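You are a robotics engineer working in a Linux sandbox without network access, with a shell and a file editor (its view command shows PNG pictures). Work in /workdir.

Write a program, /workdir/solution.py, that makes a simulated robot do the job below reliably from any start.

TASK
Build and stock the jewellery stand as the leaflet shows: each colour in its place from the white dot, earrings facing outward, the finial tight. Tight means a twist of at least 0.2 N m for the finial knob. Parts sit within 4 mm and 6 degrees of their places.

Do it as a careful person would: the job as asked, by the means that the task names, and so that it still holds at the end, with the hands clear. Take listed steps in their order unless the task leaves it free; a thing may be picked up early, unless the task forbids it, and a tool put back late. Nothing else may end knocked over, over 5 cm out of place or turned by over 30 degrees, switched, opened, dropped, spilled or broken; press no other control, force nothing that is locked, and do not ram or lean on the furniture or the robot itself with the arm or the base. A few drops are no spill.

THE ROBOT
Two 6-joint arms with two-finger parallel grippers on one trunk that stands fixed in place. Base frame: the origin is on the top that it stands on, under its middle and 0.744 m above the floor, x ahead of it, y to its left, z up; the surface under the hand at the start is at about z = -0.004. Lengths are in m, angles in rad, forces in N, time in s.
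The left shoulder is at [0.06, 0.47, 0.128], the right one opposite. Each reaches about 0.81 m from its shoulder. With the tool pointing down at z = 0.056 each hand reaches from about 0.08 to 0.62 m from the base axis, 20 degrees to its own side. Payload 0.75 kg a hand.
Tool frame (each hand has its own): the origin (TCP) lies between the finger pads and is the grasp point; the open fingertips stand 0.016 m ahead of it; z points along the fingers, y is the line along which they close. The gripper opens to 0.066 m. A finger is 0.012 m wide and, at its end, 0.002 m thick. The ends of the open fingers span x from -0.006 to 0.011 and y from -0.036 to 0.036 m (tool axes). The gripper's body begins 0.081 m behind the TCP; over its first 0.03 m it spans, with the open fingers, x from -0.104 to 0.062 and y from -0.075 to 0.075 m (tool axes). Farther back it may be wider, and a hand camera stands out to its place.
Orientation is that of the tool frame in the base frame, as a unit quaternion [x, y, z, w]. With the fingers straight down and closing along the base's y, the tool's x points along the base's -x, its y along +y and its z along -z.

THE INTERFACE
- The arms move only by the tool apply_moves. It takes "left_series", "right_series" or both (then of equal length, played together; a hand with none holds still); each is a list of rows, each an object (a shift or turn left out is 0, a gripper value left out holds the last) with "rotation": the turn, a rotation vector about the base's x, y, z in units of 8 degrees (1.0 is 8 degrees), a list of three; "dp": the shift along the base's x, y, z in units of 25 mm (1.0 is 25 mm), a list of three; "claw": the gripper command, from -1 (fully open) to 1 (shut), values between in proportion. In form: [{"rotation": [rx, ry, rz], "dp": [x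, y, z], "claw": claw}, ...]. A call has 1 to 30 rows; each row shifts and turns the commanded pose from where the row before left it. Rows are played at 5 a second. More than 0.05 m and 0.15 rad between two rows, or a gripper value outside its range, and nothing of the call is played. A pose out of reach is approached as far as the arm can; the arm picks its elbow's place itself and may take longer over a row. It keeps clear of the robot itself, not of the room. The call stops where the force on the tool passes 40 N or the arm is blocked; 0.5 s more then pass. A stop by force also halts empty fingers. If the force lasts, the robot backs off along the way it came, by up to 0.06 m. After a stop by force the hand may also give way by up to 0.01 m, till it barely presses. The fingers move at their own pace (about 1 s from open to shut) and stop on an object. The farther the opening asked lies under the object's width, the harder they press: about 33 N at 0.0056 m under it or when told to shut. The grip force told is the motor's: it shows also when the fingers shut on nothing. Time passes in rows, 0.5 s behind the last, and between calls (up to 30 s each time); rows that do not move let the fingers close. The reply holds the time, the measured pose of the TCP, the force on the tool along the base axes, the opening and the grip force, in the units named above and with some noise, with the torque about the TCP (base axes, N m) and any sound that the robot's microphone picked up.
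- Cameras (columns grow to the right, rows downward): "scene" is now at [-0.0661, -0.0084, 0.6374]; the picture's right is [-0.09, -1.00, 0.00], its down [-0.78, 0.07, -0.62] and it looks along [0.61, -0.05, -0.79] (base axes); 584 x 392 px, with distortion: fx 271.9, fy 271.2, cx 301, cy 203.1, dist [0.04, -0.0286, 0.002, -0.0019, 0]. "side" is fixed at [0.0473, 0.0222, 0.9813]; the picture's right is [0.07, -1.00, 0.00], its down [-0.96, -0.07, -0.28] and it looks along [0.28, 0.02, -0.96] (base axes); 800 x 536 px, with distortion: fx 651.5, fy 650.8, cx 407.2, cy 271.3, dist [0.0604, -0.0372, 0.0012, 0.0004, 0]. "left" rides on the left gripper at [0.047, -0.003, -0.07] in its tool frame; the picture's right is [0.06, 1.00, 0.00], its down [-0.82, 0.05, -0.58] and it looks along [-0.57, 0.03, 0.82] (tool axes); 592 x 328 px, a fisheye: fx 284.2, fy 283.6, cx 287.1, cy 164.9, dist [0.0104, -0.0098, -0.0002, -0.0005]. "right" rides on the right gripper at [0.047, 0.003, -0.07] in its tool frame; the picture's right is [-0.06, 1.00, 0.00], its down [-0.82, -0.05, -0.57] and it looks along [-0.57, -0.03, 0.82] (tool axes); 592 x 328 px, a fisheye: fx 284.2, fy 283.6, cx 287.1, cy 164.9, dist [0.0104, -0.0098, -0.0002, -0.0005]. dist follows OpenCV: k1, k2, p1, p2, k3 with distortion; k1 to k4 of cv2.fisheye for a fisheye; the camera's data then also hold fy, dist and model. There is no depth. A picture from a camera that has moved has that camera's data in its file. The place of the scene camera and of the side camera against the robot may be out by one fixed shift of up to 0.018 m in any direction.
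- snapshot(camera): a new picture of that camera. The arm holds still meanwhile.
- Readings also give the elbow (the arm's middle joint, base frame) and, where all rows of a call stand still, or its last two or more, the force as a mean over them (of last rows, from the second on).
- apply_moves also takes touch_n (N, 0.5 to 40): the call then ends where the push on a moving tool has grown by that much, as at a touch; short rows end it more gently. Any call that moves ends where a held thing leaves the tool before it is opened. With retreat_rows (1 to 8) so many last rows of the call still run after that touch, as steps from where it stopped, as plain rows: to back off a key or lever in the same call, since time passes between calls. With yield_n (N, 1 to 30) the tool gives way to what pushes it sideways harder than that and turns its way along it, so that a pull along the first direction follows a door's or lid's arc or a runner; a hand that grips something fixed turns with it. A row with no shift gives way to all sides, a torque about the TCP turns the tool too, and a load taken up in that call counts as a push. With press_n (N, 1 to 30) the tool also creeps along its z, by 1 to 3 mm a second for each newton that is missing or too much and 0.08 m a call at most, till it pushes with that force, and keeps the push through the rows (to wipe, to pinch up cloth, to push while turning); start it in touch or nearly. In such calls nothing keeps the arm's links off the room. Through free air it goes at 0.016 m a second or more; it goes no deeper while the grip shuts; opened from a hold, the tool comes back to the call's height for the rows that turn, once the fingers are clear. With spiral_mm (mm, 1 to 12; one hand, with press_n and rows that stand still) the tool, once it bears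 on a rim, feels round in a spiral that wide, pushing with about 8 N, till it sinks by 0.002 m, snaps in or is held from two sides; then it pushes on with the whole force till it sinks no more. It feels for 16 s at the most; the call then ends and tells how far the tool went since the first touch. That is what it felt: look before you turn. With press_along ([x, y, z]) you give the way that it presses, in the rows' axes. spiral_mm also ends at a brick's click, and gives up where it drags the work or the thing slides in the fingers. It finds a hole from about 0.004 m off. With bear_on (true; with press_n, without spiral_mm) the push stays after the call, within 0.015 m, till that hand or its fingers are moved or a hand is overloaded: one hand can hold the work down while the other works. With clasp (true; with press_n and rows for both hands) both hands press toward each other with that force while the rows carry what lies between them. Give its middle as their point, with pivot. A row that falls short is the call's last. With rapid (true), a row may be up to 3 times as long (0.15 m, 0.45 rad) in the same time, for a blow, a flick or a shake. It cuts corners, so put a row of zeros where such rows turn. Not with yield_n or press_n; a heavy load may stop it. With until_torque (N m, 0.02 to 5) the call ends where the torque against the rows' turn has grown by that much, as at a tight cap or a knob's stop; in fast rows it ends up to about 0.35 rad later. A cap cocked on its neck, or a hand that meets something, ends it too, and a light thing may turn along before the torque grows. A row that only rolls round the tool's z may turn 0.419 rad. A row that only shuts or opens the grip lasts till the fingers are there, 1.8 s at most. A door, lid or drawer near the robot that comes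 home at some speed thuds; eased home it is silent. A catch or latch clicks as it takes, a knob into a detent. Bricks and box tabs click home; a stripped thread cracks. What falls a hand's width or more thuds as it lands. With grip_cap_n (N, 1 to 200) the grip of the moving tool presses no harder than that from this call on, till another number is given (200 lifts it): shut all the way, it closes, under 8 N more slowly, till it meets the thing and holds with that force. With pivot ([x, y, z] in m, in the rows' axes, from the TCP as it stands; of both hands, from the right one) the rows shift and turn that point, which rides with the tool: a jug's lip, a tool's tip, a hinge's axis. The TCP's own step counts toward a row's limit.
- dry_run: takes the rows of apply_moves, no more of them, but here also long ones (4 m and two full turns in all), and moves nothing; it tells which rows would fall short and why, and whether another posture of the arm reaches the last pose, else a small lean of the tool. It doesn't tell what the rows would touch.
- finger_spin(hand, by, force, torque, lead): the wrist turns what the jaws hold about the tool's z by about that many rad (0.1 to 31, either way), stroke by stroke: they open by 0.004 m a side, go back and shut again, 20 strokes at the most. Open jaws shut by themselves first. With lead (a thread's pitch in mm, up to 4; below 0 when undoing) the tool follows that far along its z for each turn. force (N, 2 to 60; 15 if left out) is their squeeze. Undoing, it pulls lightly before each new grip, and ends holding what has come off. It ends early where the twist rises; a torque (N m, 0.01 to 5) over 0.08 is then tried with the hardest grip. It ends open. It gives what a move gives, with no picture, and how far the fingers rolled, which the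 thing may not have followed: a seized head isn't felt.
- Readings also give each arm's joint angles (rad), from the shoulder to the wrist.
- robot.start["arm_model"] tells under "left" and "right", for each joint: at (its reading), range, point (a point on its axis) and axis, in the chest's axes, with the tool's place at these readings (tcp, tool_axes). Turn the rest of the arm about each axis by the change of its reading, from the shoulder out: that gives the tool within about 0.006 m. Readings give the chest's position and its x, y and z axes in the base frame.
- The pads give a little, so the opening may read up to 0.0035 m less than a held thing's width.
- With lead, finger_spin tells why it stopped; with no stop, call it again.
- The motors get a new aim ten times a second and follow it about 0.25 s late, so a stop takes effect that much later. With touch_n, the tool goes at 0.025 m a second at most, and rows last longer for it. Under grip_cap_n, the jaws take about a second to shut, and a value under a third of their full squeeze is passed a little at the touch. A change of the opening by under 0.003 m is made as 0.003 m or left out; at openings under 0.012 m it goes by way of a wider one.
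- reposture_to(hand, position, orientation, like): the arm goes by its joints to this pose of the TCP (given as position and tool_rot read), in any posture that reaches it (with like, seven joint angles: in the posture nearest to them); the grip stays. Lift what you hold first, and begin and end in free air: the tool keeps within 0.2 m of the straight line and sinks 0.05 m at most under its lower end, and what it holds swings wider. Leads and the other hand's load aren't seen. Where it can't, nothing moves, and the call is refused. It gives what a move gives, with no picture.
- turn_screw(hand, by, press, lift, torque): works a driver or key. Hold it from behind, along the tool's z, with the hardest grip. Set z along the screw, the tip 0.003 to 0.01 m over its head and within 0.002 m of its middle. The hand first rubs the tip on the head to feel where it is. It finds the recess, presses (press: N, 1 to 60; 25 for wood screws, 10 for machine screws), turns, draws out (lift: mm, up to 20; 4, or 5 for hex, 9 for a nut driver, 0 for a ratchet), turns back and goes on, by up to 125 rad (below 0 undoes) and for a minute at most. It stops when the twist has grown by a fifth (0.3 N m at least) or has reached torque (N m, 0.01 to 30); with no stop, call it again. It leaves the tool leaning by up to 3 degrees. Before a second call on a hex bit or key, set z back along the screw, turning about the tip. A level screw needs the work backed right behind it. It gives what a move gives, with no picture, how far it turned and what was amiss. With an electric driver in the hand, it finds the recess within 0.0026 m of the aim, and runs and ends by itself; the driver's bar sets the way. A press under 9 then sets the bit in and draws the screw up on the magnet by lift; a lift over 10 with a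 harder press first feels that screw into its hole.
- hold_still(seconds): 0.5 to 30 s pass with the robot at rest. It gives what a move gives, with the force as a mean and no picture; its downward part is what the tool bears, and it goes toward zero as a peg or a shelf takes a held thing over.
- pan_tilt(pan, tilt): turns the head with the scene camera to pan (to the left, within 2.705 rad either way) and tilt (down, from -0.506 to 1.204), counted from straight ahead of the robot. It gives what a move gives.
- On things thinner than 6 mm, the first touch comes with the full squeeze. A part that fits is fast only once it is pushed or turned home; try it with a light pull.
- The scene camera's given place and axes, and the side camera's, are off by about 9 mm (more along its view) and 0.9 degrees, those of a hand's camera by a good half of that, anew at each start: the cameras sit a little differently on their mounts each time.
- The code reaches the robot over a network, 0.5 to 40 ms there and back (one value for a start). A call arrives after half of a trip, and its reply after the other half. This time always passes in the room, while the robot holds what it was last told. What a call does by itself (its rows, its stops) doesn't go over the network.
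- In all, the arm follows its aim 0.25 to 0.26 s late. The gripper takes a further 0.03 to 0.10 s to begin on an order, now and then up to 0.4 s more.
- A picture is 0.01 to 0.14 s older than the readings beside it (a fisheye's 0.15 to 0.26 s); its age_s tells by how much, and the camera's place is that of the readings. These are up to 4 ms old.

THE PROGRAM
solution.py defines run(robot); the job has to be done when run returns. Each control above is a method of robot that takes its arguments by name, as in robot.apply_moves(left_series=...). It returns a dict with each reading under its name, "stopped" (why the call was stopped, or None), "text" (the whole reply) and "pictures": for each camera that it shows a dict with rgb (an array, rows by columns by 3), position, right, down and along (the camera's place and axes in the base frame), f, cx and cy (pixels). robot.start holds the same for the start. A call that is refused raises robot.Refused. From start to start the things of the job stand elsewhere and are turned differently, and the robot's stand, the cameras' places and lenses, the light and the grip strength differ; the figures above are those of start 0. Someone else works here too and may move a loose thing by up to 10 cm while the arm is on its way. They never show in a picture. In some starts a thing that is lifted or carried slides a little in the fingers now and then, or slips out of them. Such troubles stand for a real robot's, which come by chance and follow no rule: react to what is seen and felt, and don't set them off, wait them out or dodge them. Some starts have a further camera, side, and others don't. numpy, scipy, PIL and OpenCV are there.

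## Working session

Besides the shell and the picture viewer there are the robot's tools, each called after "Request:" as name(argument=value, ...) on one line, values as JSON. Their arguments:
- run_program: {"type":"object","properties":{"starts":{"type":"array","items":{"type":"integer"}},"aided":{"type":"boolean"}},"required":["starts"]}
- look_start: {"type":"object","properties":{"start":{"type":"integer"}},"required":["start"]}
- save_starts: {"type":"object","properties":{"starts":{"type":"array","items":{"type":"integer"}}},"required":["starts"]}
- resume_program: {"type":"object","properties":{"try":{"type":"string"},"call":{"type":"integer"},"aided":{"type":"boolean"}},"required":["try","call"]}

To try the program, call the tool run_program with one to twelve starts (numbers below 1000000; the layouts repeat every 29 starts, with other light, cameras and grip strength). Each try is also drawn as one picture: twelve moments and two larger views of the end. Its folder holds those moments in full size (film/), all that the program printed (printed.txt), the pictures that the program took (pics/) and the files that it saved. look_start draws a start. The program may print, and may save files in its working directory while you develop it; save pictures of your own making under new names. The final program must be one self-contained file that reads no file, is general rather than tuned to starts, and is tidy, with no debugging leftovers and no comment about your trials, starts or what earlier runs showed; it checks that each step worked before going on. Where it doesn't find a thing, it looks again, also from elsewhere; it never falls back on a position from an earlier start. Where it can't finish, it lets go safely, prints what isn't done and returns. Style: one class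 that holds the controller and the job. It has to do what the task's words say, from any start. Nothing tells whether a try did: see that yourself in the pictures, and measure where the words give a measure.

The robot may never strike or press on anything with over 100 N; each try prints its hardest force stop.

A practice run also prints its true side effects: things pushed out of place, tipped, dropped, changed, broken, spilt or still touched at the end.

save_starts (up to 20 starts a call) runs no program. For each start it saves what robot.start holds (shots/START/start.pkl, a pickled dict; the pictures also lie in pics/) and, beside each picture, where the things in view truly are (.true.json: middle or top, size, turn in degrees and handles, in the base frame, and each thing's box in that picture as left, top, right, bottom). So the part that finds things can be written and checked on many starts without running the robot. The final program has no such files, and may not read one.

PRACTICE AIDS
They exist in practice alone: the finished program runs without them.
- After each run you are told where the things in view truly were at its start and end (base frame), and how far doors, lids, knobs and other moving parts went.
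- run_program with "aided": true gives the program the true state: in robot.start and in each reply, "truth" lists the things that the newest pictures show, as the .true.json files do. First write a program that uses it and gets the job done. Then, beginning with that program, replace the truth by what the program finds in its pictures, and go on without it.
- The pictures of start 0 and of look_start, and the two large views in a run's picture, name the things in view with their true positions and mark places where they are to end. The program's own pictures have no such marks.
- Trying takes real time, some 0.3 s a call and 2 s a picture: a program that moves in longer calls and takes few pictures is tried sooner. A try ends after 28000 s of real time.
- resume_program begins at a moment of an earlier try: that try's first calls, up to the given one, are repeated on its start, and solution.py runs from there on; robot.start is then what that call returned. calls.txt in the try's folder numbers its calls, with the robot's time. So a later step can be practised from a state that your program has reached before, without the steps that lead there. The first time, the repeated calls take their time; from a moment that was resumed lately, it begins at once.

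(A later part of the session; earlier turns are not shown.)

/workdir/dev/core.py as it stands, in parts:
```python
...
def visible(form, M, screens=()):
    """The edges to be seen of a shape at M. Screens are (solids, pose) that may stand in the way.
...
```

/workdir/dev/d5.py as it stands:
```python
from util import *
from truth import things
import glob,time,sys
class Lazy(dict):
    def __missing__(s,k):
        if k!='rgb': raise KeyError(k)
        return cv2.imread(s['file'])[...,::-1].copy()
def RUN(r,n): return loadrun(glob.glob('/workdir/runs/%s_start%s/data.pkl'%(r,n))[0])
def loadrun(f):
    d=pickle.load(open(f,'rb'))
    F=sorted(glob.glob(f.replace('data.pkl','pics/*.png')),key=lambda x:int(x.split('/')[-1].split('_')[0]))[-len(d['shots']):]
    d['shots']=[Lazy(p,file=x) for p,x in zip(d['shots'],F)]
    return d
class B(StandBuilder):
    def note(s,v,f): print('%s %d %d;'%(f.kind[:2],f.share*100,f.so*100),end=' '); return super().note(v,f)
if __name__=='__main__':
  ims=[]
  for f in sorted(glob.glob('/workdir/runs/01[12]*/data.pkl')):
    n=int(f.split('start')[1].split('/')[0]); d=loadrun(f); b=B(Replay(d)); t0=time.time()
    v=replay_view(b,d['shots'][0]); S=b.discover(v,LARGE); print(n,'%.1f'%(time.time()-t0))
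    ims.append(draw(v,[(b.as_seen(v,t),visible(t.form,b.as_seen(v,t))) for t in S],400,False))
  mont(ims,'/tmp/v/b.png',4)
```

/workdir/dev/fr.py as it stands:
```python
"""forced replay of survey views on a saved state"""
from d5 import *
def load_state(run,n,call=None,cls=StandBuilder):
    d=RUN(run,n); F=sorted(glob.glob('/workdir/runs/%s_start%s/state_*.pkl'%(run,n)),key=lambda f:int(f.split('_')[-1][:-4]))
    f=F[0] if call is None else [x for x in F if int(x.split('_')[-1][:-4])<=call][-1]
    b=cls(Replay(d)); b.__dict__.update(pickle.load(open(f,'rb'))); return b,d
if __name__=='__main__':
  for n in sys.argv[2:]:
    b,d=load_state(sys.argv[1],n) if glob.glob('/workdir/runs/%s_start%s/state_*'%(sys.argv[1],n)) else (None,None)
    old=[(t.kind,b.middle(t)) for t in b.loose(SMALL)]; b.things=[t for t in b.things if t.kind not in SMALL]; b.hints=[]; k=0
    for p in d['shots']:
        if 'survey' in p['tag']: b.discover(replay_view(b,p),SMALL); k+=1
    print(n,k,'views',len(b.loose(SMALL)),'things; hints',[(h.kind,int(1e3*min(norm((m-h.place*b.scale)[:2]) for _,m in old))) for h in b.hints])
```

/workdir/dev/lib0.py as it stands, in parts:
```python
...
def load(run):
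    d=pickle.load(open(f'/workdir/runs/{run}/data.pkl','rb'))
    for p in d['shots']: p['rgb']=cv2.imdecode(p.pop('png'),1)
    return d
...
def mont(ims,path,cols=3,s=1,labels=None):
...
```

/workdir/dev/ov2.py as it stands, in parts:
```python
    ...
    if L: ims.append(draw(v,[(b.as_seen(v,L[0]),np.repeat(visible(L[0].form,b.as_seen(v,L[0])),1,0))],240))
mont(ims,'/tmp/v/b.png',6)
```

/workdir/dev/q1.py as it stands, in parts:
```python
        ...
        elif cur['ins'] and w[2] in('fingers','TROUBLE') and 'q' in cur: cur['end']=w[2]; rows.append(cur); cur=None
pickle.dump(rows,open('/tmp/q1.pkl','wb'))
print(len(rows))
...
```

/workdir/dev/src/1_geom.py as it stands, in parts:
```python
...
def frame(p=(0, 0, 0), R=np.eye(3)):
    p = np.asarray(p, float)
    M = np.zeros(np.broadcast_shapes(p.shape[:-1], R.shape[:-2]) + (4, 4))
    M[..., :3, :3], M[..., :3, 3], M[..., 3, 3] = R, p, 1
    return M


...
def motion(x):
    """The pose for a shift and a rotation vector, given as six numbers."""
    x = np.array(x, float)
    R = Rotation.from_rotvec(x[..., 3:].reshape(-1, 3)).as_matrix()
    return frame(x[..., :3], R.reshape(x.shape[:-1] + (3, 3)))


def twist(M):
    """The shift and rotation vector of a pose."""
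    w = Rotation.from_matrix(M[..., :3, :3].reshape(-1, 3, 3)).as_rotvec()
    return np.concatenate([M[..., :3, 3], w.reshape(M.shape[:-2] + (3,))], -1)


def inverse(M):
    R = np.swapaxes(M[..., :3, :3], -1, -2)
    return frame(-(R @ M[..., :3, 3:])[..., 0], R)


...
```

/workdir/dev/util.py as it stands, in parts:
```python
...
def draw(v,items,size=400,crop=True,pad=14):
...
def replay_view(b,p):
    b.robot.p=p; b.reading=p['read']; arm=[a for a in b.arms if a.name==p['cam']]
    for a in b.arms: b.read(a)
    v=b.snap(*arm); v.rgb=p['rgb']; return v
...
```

```bash
cd /workdir/dev; cat > /tmp/x3.py <<'E'
from fr import *
rows=pickle.load(open('/tmp/q1.pkl','rb')); ims=[]
for r in rows:
    if r['kind']!='post' or r['run']<'037': continue
    run,n=r['run'].split('_start'); b,d=load_state(run,n,r['call']); k=int(r['fit'].split('#')[1]); p=d['shots'][k]; v=replay_view(b,p); M=p['fits'][0][1]
    P=inverse(M)@inverse(v.owner.mount)@frame(PAD); o=[]
    for sg in ((.5,.3,.5,.6,1,.6),(3,.4,3,1,8,1),(3,.4,11,1,8,1)):
        J=twist(P@motion(np.diag(np.array(sg)*np.repeat([MM,DEG],3))*1e-3)@inverse(P))/1e-3
        f=fit(v,SHAPES['post'],M,J.T@J,(),b.rng); o.append('%.2f %s'%(f.share,(f.twist[:3]*1e3).round(1)))
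    print(r['run'],r['tilt'],*o)
    if n in('60','30'): ims+=[draw(v,[(A,visible(SHAPES['post'],A))],300,True,25) for A in (M,M@motion(f.twist))]
mont(ims,'/tmp/v/b.png',4)
E
python - < /tmp/x3.py
```

```text
037_start107 20.0 0.79 [ 0.   0.1 -0. ] 0.81 [-0.4  0.2 -1.3] 0.80 [-0.5  0.3 -1.6]
037_start110 20.0 0.81 [-0.   0.1 -0. ] 0.82 [-0.4  0.1 -1.3] 0.83 [-1.   0.2 -2.8]
037_start114 80.0 0.80 [-0.1 -0.   0.1] 0.80 [-0.  -0.1  0.2] 0.79 [-0.1 -0.1  0.2]
037_start115 20.0 0.78 [-0.  -0.3 -0.2] 0.79 [-0.  -0.2 -1. ] 0.80 [-0.  -0.1 -1.2]
037_start30 20.0 0.56 [-1.1  0.1 -0.1] 0.47 [-4.8 -0.5 -1.4] 0.70 [ -1.2   1.  -13.5]
037_start32 10.0 0.66 [ 0.1  0.  -0.2] 0.70 [-0.3  0.  -2. ] 0.71 [-0.4  0.  -2.3]
037_start61 10.0 0.80 [-0.  0. -0.] 0.80 [-0.   0.  -0.2] 0.80 [-0.   0.  -0.2]
037_start92 -40.0 0.75 [-0.  -0.4  0.2] 0.79 [-0.1 -1.5  0.1] 0.79 [-0.1 -1.6  0.1]
037_start97 40.0 0.76 [-0.1 -0.2  0. ] 0.77 [-0.1 -0.2  0.2] 0.77 [-0.1 -0.2  0.3]
038_start60 10.0 0.51 [-0.1 -0.  -0. ] 0.54 [-0.2 -0.4 -3.8] 0.67 [ -0.5  -1.1 -18.7]
038_start92 -40.0 0.82 [ 0.   0.1 -0. ] 0.82 [ 0.   0.1 -0. ] 0.82 [ 0.   0.1 -0. ]
038_start97 40.0 0.74 [-0.  -0.  -0.2] 0.76 [-0.1 -0.  -0.6] 0.76 [-0.1 -0.  -0.6]
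```

View /tmp/v/b.png

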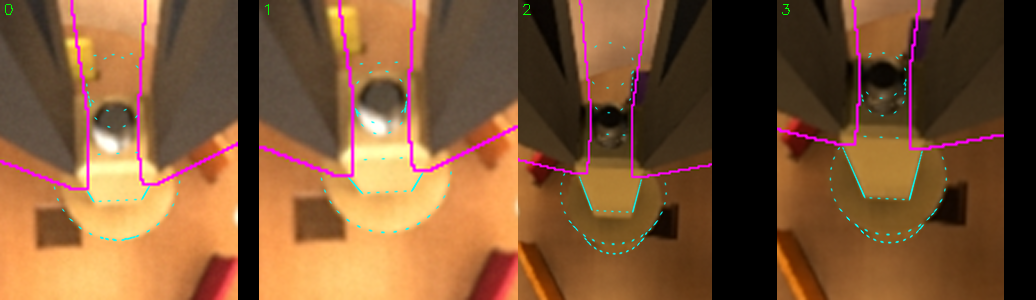

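```bash
cd /workdir; ls dev dev/src; wc -l dev/src/*.py
```

```text
dev:
__pycache__
ba.py
bm0.py
bm1.py
bm2.py
build.sh
c1.py
c2.py
c3.py
collect.py
core.py
d1.py
d2.py
d3.py
d4.py
d5.py
d6.py
dbg.py
drop.py
e1.py
e2.py
e3.py
e4.py
e5.py
ed.py
f1.py
f2.py
f3.py
f4.py
f5.py
fr.py
g1.py
g2.py
g3.py
g4.py
g5.py
g6.py
g7.py
geo.py
j1.py
k0.py
l1.py
l2.py
lg.sh
lib0.py
m1.py
m2.py
m3.py
mont.py
n1.py
n2.py
n3.py
n4.py
n5.py
n6.py
n7.py
ov.py
ov2.py
ov3.py
p1.py
p2.py
p3.py
p4.py
q1.py
raw.py
rec.py
rp.py
sh.py
sm.py
sol_dev.py
sol_lowdrop.py
sol_mix.py
src
src_ctx3
src_ctx4
src_ctx5
src_ctx6
src_ctx7
src_ctx8
t.py
tq.py
tq2.py
tq3.py
tr.py
tr2.py
truth.py
up.py
util.py
vis0.py

dev/src:
1_geom.py
2_shapes.py
3_vision.py
3z_job.py
4_est.py
5_move.py
6_find.py
7_hands.py
8_work.py
  145 dev/src/1_geom.py
  162 dev/src/2_shapes.py
  292 dev/src/3_vision.py
   61 dev/src/3z_job.py
  207 dev/src/4_est.py
  166 dev/src/5_move.py
  333 dev/src/6_find.py
  447 dev/src/7_hands.py
   86 dev/src/8_work.py
 1899 total
```

```bash
cd /workdir/dev; cat src/8_work.py
```

```text
    # The job.

    @property
    def to_do(self):
        return [part for part in PARTS if not any(thing.fitted is part for thing in self.things)]

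    def bring(self, arm, seat, stuck=False):
        """Brings the held part to a seat or, if the hand cannot get there, to a halt."""
        if stuck or arm.held.kind == "card" and arm.held.fallen:
            arm = self.hand_over(arm, seat)
        self.insert(arm, [seat] + self.halts(arm.held))

    def fit_next(self):
        """Takes the next part to its seat, by way of a halt if need be."""
        for arm in self.arms:
            if arm.held:
                self.confirm(self.the("base"))
                self.bring(arm, self.task.seat, stuck=True)
        task = self.task
        if not task or not any(thing is task.thing for thing in self.spares(task.part)):
            part, thing = self.pair()
            task = self.task = Record(part=part, thing=thing, seat=self.seat(part))
        for _ in range(6):
            if not self.is_there(task.thing):
                self.forget(task.thing)
            elif not task.thing.seat and self.efforts(task.thing, self.pose(task.thing), None).min() == np.inf:
                self.nudge(task.thing)
            if not any(thing is task.thing for thing in self.spares(task.part)):
                raise Unfinished("it cannot be found")
            if task.thing.seat is not task.seat:
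                arm, grasp, hold, target = self.plan(task.thing, task.seat)
                self.pick(arm, task.thing, grasp, hold)
                self.bring(arm, target)
            if task.thing.seat is task.seat:
                task.thing.fitted, self.task = task.part, None
                return
        raise Unfinished("it cannot be brought there")

    def persist(self, step, tries):
        """Runs a step until it has worked."""
        self.setbacks = 0
        while self.setbacks < tries - 1:
            with suppress(Unfinished):
                return step()
            self.setbacks += 1
        return step()

    def inspect(self):
        """Looks whether the cards, cones and rings still sit in their places."""
        for thing in self.things[::-1]:
            if thing.fitted and thing.kind in ("card", "cone", "ring"):
                with suppress(Unfinished):
                    if not self.is_there(thing):
                        self.forget(thing)

    def fit_all(self):
        for _ in range(2 * len(PARTS)):
            if not self.to_do:
                return
            self.persist(self.fit_next, 10)
            if self.setbacks:
                self.inspect()
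        raise Unfinished("the parts do not stay in their places")

    def work(self):
        try:
            self.persist(self.prepare, 3)
            self.fit_all()
            self.persist(self.tighten, 3)
            self.tight = True
            self.inspect()
            self.fit_all()
        except (Unfinished, ValueError, self.robot.Refused) as trouble:
            names = [part.name for part in self.to_do] + ["the last look" if self.tight else "tightening the finial"]
            print("Stopped at: %s (%s). Not done: %s." % (names[0], trouble, ", ".join(names)))
        for arm in self.arms:
            with suppress(Unfinished):
                if arm.held:
                    rests = frame(), grounded(arm.held.form, self.pose(arm.held))
                    self.insert(arm, [spot for rest in rests for spot in self.spots(arm.held, rest)])
        with suppress(Unfinished):
            self.park()


def run(robot):
    StandBuilder(robot).work()
```

```bash
cd /workdir/dev; cat src/7_hands.py
```

```text
    # Choosing how to hold a part.

    def seat(self, part):
        return Record(parent=self.the(part.parent), place=part.place, depth=part.depth)

    def place(self, seat):
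        return self.pose(seat.parent) @ self.sized(seat.place)

    def gap(self, grasp):
        """The opening with which the fingers go round a part."""
        return grasp.width * self.scale + CLEAR * (0.6 if grasp.edgewise else 1)

    def rise(self, thing, seat):
        """How far the hand must go up to have the part, or else the open fingers, clear."""
        return max(seat.depth if seat else 0, thing.form.height - GRASPS[thing.kind][0].height) + 0.02

    def holds(self, thing, grasp):
        """The tool poses of a grasp in the part's axes, for each of the part's twin poses."""
        return (self.sized(grasp.pads) @ frame(-PAD)).reshape(thing.form.folds, -1, 4, 4)

    def effort(self, arm, thing, grasp, tools, rise):
        """How awkward it is to come down to each of these tool poses; infinite where it cannot be done."""
        q = np.array([self.joints(arm, raised(tools, up)) for up in (0, rise / 2, rise)])
        spare, cost, slant = slack(q).min(0), np.full(tools.shape[:-2], np.inf), abs(tools[..., 2, 1])
        able = (spare > 0.01) & (abs(q[2] - q[0]).max(-1) < 0.9) & (slant < 0.75) & (tools[..., 2, 2] < 0.2)
        held, arm.held = arm.held, None
        room = self.room(arm, q[:, able], self.gap(grasp), [thing], floor=-0.007).min(0)
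        tilt, arm.held = np.arccos(-tools[able][:, 2, 2].clip(-1, 1)), held
        cramp = np.interp(room / MM, [-1, 4, 6, 12, 40], [20, 3, 2, 1, 0.3], left=np.inf)
        cost[able] = 0.08 / spare[able] + cramp + 2 * tilt ** 2 + 12 * slant[able] + 8 * grasp.edgewise
        return cost

    def efforts(self, thing, pose, seat):
        """The efforts for a part at a pose: by arm, by twin pose, and by hold through all its grasps."""
        costs = []
        for grasp in GRASPS[thing.kind]:
            holds = self.holds(thing, grasp)
            blind = 1.5 * (holds[..., 2, 0] * BLIND_TILT.get(thing.kind, 0) > 0.05)
            costs.append([self.effort(arm, thing, grasp, pose @ holds, self.rise(thing, seat)) + blind for arm in self.arms])
        return np.concatenate(costs, 2)

    def spots(self, thing, rest):
        """Seats on free spots of the table, for a part that is to rest there in a given way."""
        spots = self.rng.permutation(self.cells[norm((self.cells - [0.32, 0, 0]) * [1, 0.55, 1]) < 0.22])[::5]
        free = self.clearance(spots, [t for t in self.things if t is not thing]) - extent(thing.form, rest)
        return [Record(parent=self.table, place=frame(spots[k]) @ turn(2, 2.4 * n) @ rest, depth=0)
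                for n, k in enumerate(np.argsort(-np.minimum(free, 0.04), kind="stable")[:24]) if free[k] > 0.005]

    def halts(self, thing):
        """Free seats, and spots on the table, where a part can be set down and taken anew."""
        seats = [self.seat(part) for part in PARTS if part.kind == thing.kind in ("card", "cone")]
        if thing.kind == "card":
            seats += [Record(parent=self.the("rack"), place=slot, depth=0.015) for slot in RACK_SLOTS]
            seats += [Record(parent=s.parent, place=s.place @ turn(2, np.pi), depth=s.depth) for s in seats]
        taken = np.array([self.pose(t)[:3, 3] for t in self.things if t is not thing])
        seats = [seat for seat in seats if norm(taken - self.place(seat)[:3, 3]).min() > 0.01]
        for _, rest, _ in RESTS[thing.kind]:
            if thing.kind != "card" and (lean(rest) < 0.1 or lean(self.pose(thing)) > 0.3):
                seats += self.spots(thing, rest)
        return seats

    def leg(self, start, end):
        """The effort of a move for each way to take the part, given the efforts at its two ends."""
        return start + end.min(1, keepdims=True)

    def plan(self, thing, seat):
        """The arm, grasp and hold with which to take a part, and where to: its seat, or a halt on the way there.

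        After setbacks it chooses more freely."""
        here, there = self.efforts(thing, self.pose(thing), thing.seat), self.efforts(thing, self.place(seat), seat)
        ways = [(grasp, holds) for grasp in GRASPS[thing.kind] for holds in self.holds(thing, grasp).swapaxes(0, 1)]
        there[..., [grasp.edgewise for grasp, _ in ways]] = 0
        here += max(self.setbacks - 1, 0) * self.rng.random(here.shape)
        options = [(self.leg(here, there), seat)]
        for halt in self.halts(thing) if options[0][0].min() > 6 else ():
            between = self.efforts(thing, self.place(halt), halt)
            shaky = thing.kind in ("cone", "post") and not halt.depth and lean(halt.place) < 1
            options.append((self.leg(here, between) + self.leg(between, there).min() + 5 * shaky, halt))
        costs, target = min(options, key=lambda option: option[0].min())
        if costs.min() == np.inf:
            raise Unfinished("neither hand can bring it there")
        side, twin, index = np.unravel_index(costs.argmin(), costs.shape)
        grasp, holds = ways[index]
        return self.arms[side], grasp, holds[twin], target

    def pair(self):
        """The next part and the thing for it. Like things are shared out by effort, and the hardest goes first."""
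        parts = [part for part in self.to_do if part.name == self.to_do[0].name]
        self.search(parts)
        things = self.spares(parts[0])[:len(parts)]
        if not things:
            raise Unfinished("it cannot be found")
        if len(parts) == 1:
            return parts[0], things[0]
        here = [self.efforts(thing, self.pose(thing), thing.seat) for thing in things]
        there = [self.efforts(things[0], self.place(seat), seat) for seat in map(self.seat, parts)]
        costs = np.array([[min(self.leg(a, b).min(), 20 + min(b.min(), 9)) for b in there] for a in here])
        row, column = max(zip(*linear_sum_assignment(costs)), key=lambda cell: costs[cell])
        return parts[column], things[row]

    # Taking a part.

    def fingers(self, arm, gap):
        self.play(arm, [arm.command], gap)

    def grips(self, arm, grasp):
        return grasp.width / 3 < arm.opening < grasp.width * self.scale + 0.003 and arm.squeeze > 0.6

    def pinch(self, arm, width):
        """Sets the fingertips lightly down beside a flat card, and shuts them bit by bit until they just hold it."""
        for _ in range(3):
            if arm.force[2] < 5:
                self.slide(arm, self.pose(arm) @ frame(UP * 0.002), 0.003, free=False)
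        for lift in (0, 0.3, 0.5):
            if arm.force[2] > 2.5:
                self.slide(arm, frame(UP * lift * MM) @ self.pose(arm), free=False)
        for spare in np.arange(0.8, -2, -0.2):
            if arm.squeeze < 1.7:
                self.fingers(arm, width + 0.005)
                self.fingers(arm, width + spare * MM)

    def clamp(self, arm, thing, grasp, hold):
        """Shuts the fingers on a part. Where they meet the hooks on a card, they take it nearer to its top."""
        self.fingers(arm, 0)
        if thing.kind == "card" and arm.opening > grasp.width + 0.0005:
            self.fingers(arm, self.gap(grasp))
            self.settle(arm, self.pose(thing) @ frame(UP * 0.002) @ hold, 0.7 * MM)
            self.fingers(arm, 0)

    def settle(self, arm, goal, height=1.3 * MM):
        """Brings the tool, or the foot of what it holds, to a pose as exactly as the arm allows."""
        foot = (self.grip(arm) if arm.held else frame())[:, 3]
        for attempt in range(10):
            if not self.slide(arm, goal, 0.005):
                raise Unfinished("the " + arm.name + " hand was stopped")
            miss = (self.pose(arm) - goal) @ foot / (1 + 0.1 * attempt)
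            if norm(miss[:2]) < 0.7 * MM and abs(miss[2]) < height:
                return

    @contextmanager
    def above(self, arm, top, gap=None):
        """Brings the tool to a pose over the work, and afterwards straight up to that level again."""
        self.travel(arm, self.joints(arm, top), gap)
        try:
            yield
        finally:
            self.slide(arm, frame(UP * (top - self.pose(arm))[2, 3]) @ self.pose(arm), 0.005, free=False)

    def approach(self, arm, thing, hold, heights):
        """Lowers the open fingers round a thing, looking at it on the way."""
        for height in heights:
            self.doubt(thing, [0.3, 0.3, 0.1, 0, 0, 0])
            if self.measure(self.snap(arm), thing, 0.27, NUDGE) is False:
                raise Unfinished("it is not where it was seen")
            self.settle(arm, raised(self.pose(thing) @ hold, height), 1.3 * MM + height / 4)

    def pick(self, arm, thing, grasp, hold):
        rise = self.rise(thing, thing.seat)
        with self.above(arm, raised(self.pose(thing) @ hold, rise), self.gap(grasp)):
            self.approach(arm, thing, hold, (rise / 2, 0))
            self.measure(self.snap(arm), thing)
            if grasp.edgewise:
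                self.pinch(arm, grasp.width * self.scale)
            else:
                self.clamp(arm, thing, grasp, hold)
            if not self.grips(arm, grasp):
                self.fingers(arm, max(arm.opening + CLEAR, self.gap(grasp)))
                raise Unfinished("the fingers missed it")
            pad, wanted = self.pose(arm) @ frame(PAD), hold @ frame(PAD)
            astray = twist(inverse(pad) @ self.pose(thing) @ wanted) * [1, 0, 1, 0, 1, grasp.round]
            self.attach(thing, arm, pad @ motion(astray) @ inverse(wanted), [0.5, 0.3, 0.5, 0.6, 1, 0.6], pad)
            arm.held, giver = thing, self.other(arm)
            thing.grasp, thing.over, thing.seat = grasp, thing.seat, None
            if giver.held is thing:
                giver.held = None
                self.fingers(giver, WIDEST)
                self.slide(giver, self.pose(giver) @ frame(-UP * 0.04))
                giver.waits = giver.q
        self.check_hold(arm)

    def pushes(self, thing):
        """Tracks on which the fingertips can push a thing, each with the room that it then gains."""
        table, others = self.pose(self.table)[:3, 3], [t for t in self.things if t is not thing]
        points = carry(self.pose(thing), thing.form.edges[:, :3] * self.scale)
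        middle = points.mean(0)
        for axes in turn(2, np.arange(24) * 15 * DEG)[:, :3, :3]:
            along, aside, up = ((points - middle) @ axes).T
            moved = points + np.outer([0, 0.01, 0.025, 0.04], axes[:, 0])[:, None]
            free = np.minimum(self.clearance((moved - table) / self.scale, others), 0.03)
            for level in {0, up[np.argmin(along + abs(aside))]} if free.min() > free[0].min() - 0.002 else ():
                level = max(level + 0.002, table[2] + 0.006 - middle[2])
                track = np.array([(-0.012, 0, 0.04), (-0.012, 0, 0), (0.01, 0, 0), (0.035, 0, 0)])
                yield middle + (track + [along.min(), 0, level]) @ axes.T, free[1:].mean() - 0.2 * level

    def nudge(self, thing):
        """Pushes a thing that the fingers cannot get round a little way aside."""
        turns, options = approaches((-30, -15, 0, 15, 30), range(0, 360, 30)).reshape(-1, 4, 4), []
        for track, gain in self.pushes(thing):
            tools = frame(track[:, None] + UP * abs(turns[:, 2, :1]) * 0.003) @ turns @ frame(-PAD)
            for arm in self.arms:
                q = self.joints(arm, tools)
                able = (slack(q).min(0) > 0.05) & (abs(q[-1] - q[0]).max(-1) < 0.9)
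                rooms = self.room(arm, q[:, able], 0, [thing], floor=-0.007, enough=0.007).min(0)
                options += [(gain + room + 0.002 * self.rng.random(), arm, poses)
                            for room, poses in zip(rooms, tools[:, able].swapaxes(0, 1)) if room > 0]
        if not options:
            raise Unfinished("neither hand can get at it")
        _, arm, (top, start, _, end) = max(options, key=lambda option: option[0])
        with self.above(arm, top, 0):
            self.settle(arm, start)
            self.slide(arm, end, 0.003, free=False)
        self.attach(thing, self.table, end @ inverse(start) @ self.pose(thing), NUDGE)
        self.forget(thing)

    def check_hold(self, arm):
        """A part that slips from the fingers right over a seat is first looked for in that seat."""
        thing = arm.held
        if thing and not self.grips(arm, thing.grasp):
            if thing.over and norm((self.pose(thing) - self.place(thing.over))[:2, 3]) < 0.008:
                self.leave(arm, thing.over)
            else:
                self.forget(thing)
                arm.held = None
            raise Unfinished("it slipped from the fingers")

    def leave(self, arm, seat):
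        """Notes that the part in a hand has passed into a seat."""
        thing, arm.held = arm.held, None
        self.attach(thing, seat.parent, self.place(seat), PLAY[thing.kind])
        self.doubt(thing, [1.5 * (not seat.depth)] * 2 + [0] * 4)
        thing.seat = seat if seat.depth else None

    def meeting(self, giver, seat):
        """Joint readings with which to hold out a card, and the hold by which the other hand can then take it on."""
        card, taker, grasp, costs = giver.held, self.other(giver), GRASPS["card"][0], []
        holds, giver.waits = self.holds(card, grasp)[0], PARKED * giver.signs
        onward = np.min([self.effort(taker, card, grasp, self.place(s) @ holds, self.rise(card, s)) + 3 * (s is not seat)
                         for s in [seat] + self.halts(card)], 0)
        q = self.joints(giver, frame(MEETING) @ approaches((40, 55, 70))[:, :, None] @ turn(2, np.arange(12) * 30 * DEG))
        q = q[slack(q) > 0.15]
        for posture in q:
            giver.waits, tools = posture, self.links(giver, posture)[-1] @ self.grip(giver) @ holds
            costs.append(self.effort(taker, card, grasp, tools, 0.03) + 0.1 / slack(posture))
        giver.waits = giver.q
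        costs = np.array(costs) + onward + 6 * holds[:, 2, 0] ** 2 + 1.5 * (holds[:, 2, 0] > 0.05)
        if costs.min() == np.inf:
            raise Unfinished("the hands cannot meet")
        return q[costs.min(1).argmin()], holds[costs.min(0).argmin()]

    def examine(self, giver):
        """Shows a part to the other hand's camera, to see how it sits in the fingers and where any earrings hang."""
        thing, twins = giver.held, flips(giver.held.form)
        giver.waits, votes = (OFFERING if thing.kind == "card" else SHOWING) * giver.signs, np.zeros(len(twins))
        self.travel(giver, giver.waits)
        self.check_hold(giver)
        for side in np.outer((0, -2, 2), self.pose(thing)[:3, 1]):
            if side.any():
                view = self.look_at(self.middle(thing), 0.14 + thing.form.height / 2, 1, side, 1.3, [self.other(giver)])
            else:
                view = self.snap(giver)
            if self.measure(view, thing, 0.5, (4, 0.2, 4, 3, 14, 1)):
                votes += [earrings(view, M) for M in self.as_seen(view, thing) @ twins]
            self.doubt(thing, [2, 2, 2, 1.5, 1.5, 1.5])
        if thing.kind == "card" and thing.fallen:
            if not votes.any():
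                raise Unfinished("its face cannot be made out")
            thing.offset = thing.offset @ twins[votes.argmax()]

    def hand_over(self, giver, seat):
        """Examines a held part. Unless a card is held by its faces at the top, the other hand takes it so.

        Gives the arm that then holds it."""
        thing = giver.held
        try:
            self.examine(giver)
            astray = norm(carry(self.grip(giver), CARD_HEAD).mean(0) - PAD) > 0.025
            if thing.kind == "card" and (thing.grasp.edgewise or astray):
                giver.waits, hold = self.meeting(giver, seat)
                self.travel(giver, giver.waits)
                self.pick(self.other(giver), thing, GRASPS["card"][0], hold)
            thing.fallen = False
        finally:
            self.park()
            giver.waits, self.active = PARKED * giver.signs, giver
        return thing.parent

    # Fitting a part.

    def sight(self, view, seat):
        """Measures the large things that a seat belongs to. Tells whether those in view are in their place."""
        guides = [t for t in self.assembly(seat.parent) if t.kind in LARGE]
        results = [self.measure(view, guide, 0.5, NUDGE) for guide in guides if guide.kind != "post"]
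        for guide in guides:
            if guide.kind == "post":
                self.measure(view, guide, 0.5)
        return True in results or False not in results

    def height(self, thing, seat):
        return (self.pose(thing) - self.place(seat))[2, 3]

    def sink(self, arm, seat, level, leads):
        """Lowers the held part to a level over its seat. The command leads it by a few mm, so it never presses hard.

        Where the hand stalls and feels no force, it is the joints' friction that holds it."""
        thing, start, stalls, sticks = arm.held, self.pose(arm), 0, 0
        while stalls < len(leads) and sticks < 6:
            before = self.height(thing, seat)
            if before < level:
                return True
            lead = min(leads[stalls] * MM, before + 0.001) + sticks * 0.5 * MM
            self.slide(arm, frame(UP * ((self.pose(arm) - start)[2, 3] - lead)) @ start, 0.003, free=False)
            bending = thing.kind == "card" and arm.force[2] > 5.5
            if self.height(thing, seat) < before - 0.0008 and not bending:
                stalls, sticks = 0, sticks // 2
            elif arm.force[2] > 3.3:
                stalls += 1 + bending
            else:
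                sticks += 1
        return False

    def has_caught(self, arm):
        """Tries with a light pull whether the finial's thread has caught: if so, the sign comes along."""
        start = self.pose(arm)
        self.settle(arm, frame(UP * 0.006) @ start)
        lift = self.glimpse(self.snap(arm), self.the("sign"), (2, 2, 4, 1, 1, 2)).twist[2]
        self.slide(arm, start, 0.003, free=False)
        return lift > 0.0025

    def beside(self, arm, tool):
        """A pose next to this one, if there is room, from which the held part does not hide its seat."""
        width = abs(carry(self.grip(arm), arm.held.form.edges[:, :3])[:, 1]).max() + 0.01
        poses = tool @ frame(np.outer([0, -width, width], [0, 1, 0]))
        q = self.joints(arm, poses)
        room = np.minimum(self.room(arm, q, arm.opening, floor=0), 0.2 * slack(q))
        return poses[np.argmax([0.007, *room[1:]])]

    def feel(self, arm, seat, tool):
        """Brings the held part over its seat, finds the opening with light pecks, and lowers it all the way."""
        thing, depth = arm.held, seat.depth * self.scale
        light, brisk, firm = ((3, 3),) * 3 if thing.kind == "card" else ((4, 4.5), (9, 6), (4, 6, 8))
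        for k, peck in enumerate(PECKS[:5 + 5 * self.setbacks]):
            if k % 5 == 0:
                if k:
                    self.slide(arm, tool(self.rise(thing, seat)))
                    self.slide(arm, self.beside(arm, tool(self.rise(thing, seat))))
                self.check_hold(arm)
                view = self.snap(arm)
                self.doubt(thing, [0.2, 0.1, 0.2, 0.2, 0.7, 0.2])
                self.measure(view, thing, moved=SLIDE)
                if not self.sight(view, seat):
                    raise Unfinished("its place has moved")
                self.slide(arm, tool(self.rise(thing, seat)))
                self.slide(arm, tool(depth + 0.01))
                self.sight(self.snap(arm), seat)
            self.settle(arm, frame(peck) @ tool(depth + 0.004), 0.003)
            if self.sink(arm, seat, max(depth - 0.004, 0.0012), light):
                self.sink(arm, seat, 0.012, brisk)
                self.sink(arm, seat, 0.0012, firm)
            if self.height(thing, seat) < (0.0022 if thing.kind == "finial" else 0.003) or thing.kind == "finial" and self.has_caught(arm):
                return
            self.slide(arm, frame(UP * (depth + 0.006 - self.height(thing, seat))) @ self.pose(arm), 0.005, free=False)
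        raise Unfinished("it does not go in")

    def insert(self, arm, seats):
        """Sets the held part into the first of these seats that the hand can reach, and lets go of it."""
        def tool(height):
            return frame(UP * height) @ self.place(seat) @ twin @ inverse(self.grip(arm))

        thing = arm.held
        twins = turn(2, np.arange(thing.form.folds) * 2 * np.pi / thing.form.folds)
        for seat in seats:
            costs = self.effort(arm, thing, thing.grasp, self.place(seat) @ twins @ inverse(self.grip(arm)),
                                self.rise(thing, seat))
            if costs.min() < np.inf:
                break
        else:
            raise Unfinished("the hand cannot bring it there")
        twin, thing.over = twins[costs.argmin()], seat
        with self.above(arm, self.beside(arm, tool(self.rise(thing, seat)))):
            self.feel(arm, seat, tool)
            self.check_hold(arm)
            self.let_go(arm, thing)
            self.leave(arm, seat)
        if not self.measure(self.snap(arm), thing) and not self.is_there(thing):
            self.forget(thing)
            raise Unfinished("it did not stay in its place")

    def let_go(self, arm, thing):
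        self.slide(arm, self.pose(arm), free=False)
        self.fingers(arm, self.gap(thing.grasp))

    # Tightening the finial.

    def swing(self, finial, tool, angles):
        """A tool pose turned clockwise about the finial's axis."""
        axis = frame(self.middle(finial))
        return axis @ turn(2, -np.asarray(angles)) @ inverse(axis) @ tool

    def stroke(self, arm, finial, span, twists):
        """Turns the gripped finial step by step, noting the twists, and tells whether it has become tight.

        Once the twist rises the hand bears down a little, so that the stand does not turn along on the table."""
        start, angle, sunk, lead = self.pose(arm), 0, 0, 0.004
        while angle < span - 0.01 and sunk < 0.003:
            rising = np.mean(twists[-2:]) > TIGHT / 2
            angle = min(span, angle + (7.5 if rising else 15) * DEG)
            goal = frame(-UP * (sunk + (lead if rising else 0.002))) @ self.swing(finial, start, angle)
            if not self.slide(arm, goal, 0.015, free=False):
                raise Unfinished("the hand was stopped")
            twists.append(self.reading[arm.name + "_moment"][2])
            sunk = (start - self.pose(arm))[2, 3]
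            if rising:
                lead = np.clip(lead + (7 - arm.force[2]) * 0.2 * MM, 0.002, 0.008)
                self.measure(self.snap(arm), self.the("sign"), 0.5, (1, 1, 0, 0, 0, 7))
            if sum(np.array(twists) > TIGHT + min(np.median(twists), 0.07)) > 3:
                return True
        return False

    def tighten(self):
        """Screws the finial down stroke by stroke, with a deep grip that does not slip so soon."""
        finial, options = self.the("finial"), []
        holds, rise = frame(-UP * 0.006) @ self.holds(finial, finial.grasp), self.rise(finial, None) + 0.006
        for arm, costs in zip(self.arms, self.efforts(finial, self.pose(finial), None)):
            for steps in (3, 6, 10):
                worst = np.max([np.roll(costs, k, 0) for k in range(steps + 1)], 0) + 3 / steps
                options.append((worst.min(), arm, holds.reshape(-1, 4, 4)[worst.argmin()], steps * 15 * DEG))
        cost, arm, hold, span = min(options, key=lambda option: option[0])
        if cost == np.inf:
            raise Unfinished("neither hand can turn it")
        twists = [0]
        with self.above(arm, raised(self.pose(finial) @ hold, rise), self.gap(finial.grasp)):
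            for _ in range(int(12 * 2 * np.pi / span)):
                self.doubt(finial, [0, 0, 0.5, 0, 0, 0])
                self.approach(arm, finial, hold, [0])
                self.fingers(arm, 0)
                try:
                    if self.grips(arm, finial.grasp) and self.stroke(arm, finial, span, twists):
                        break
                finally:
                    self.let_go(arm, finial)
                self.follow(arm, self.joints(arm, self.swing(finial, self.pose(finial) @ hold, np.linspace(span, 0, 20))))
            else:
                raise Unfinished("it does not become tight")
        self.doubt(self.the("base"), NUDGE)
        self.sight(self.look_at(self.middle(self.the("tier")), 0.24), finial.seat)
        if not self.is_there(finial):
            raise Unfinished("it is no longer on the post")
```

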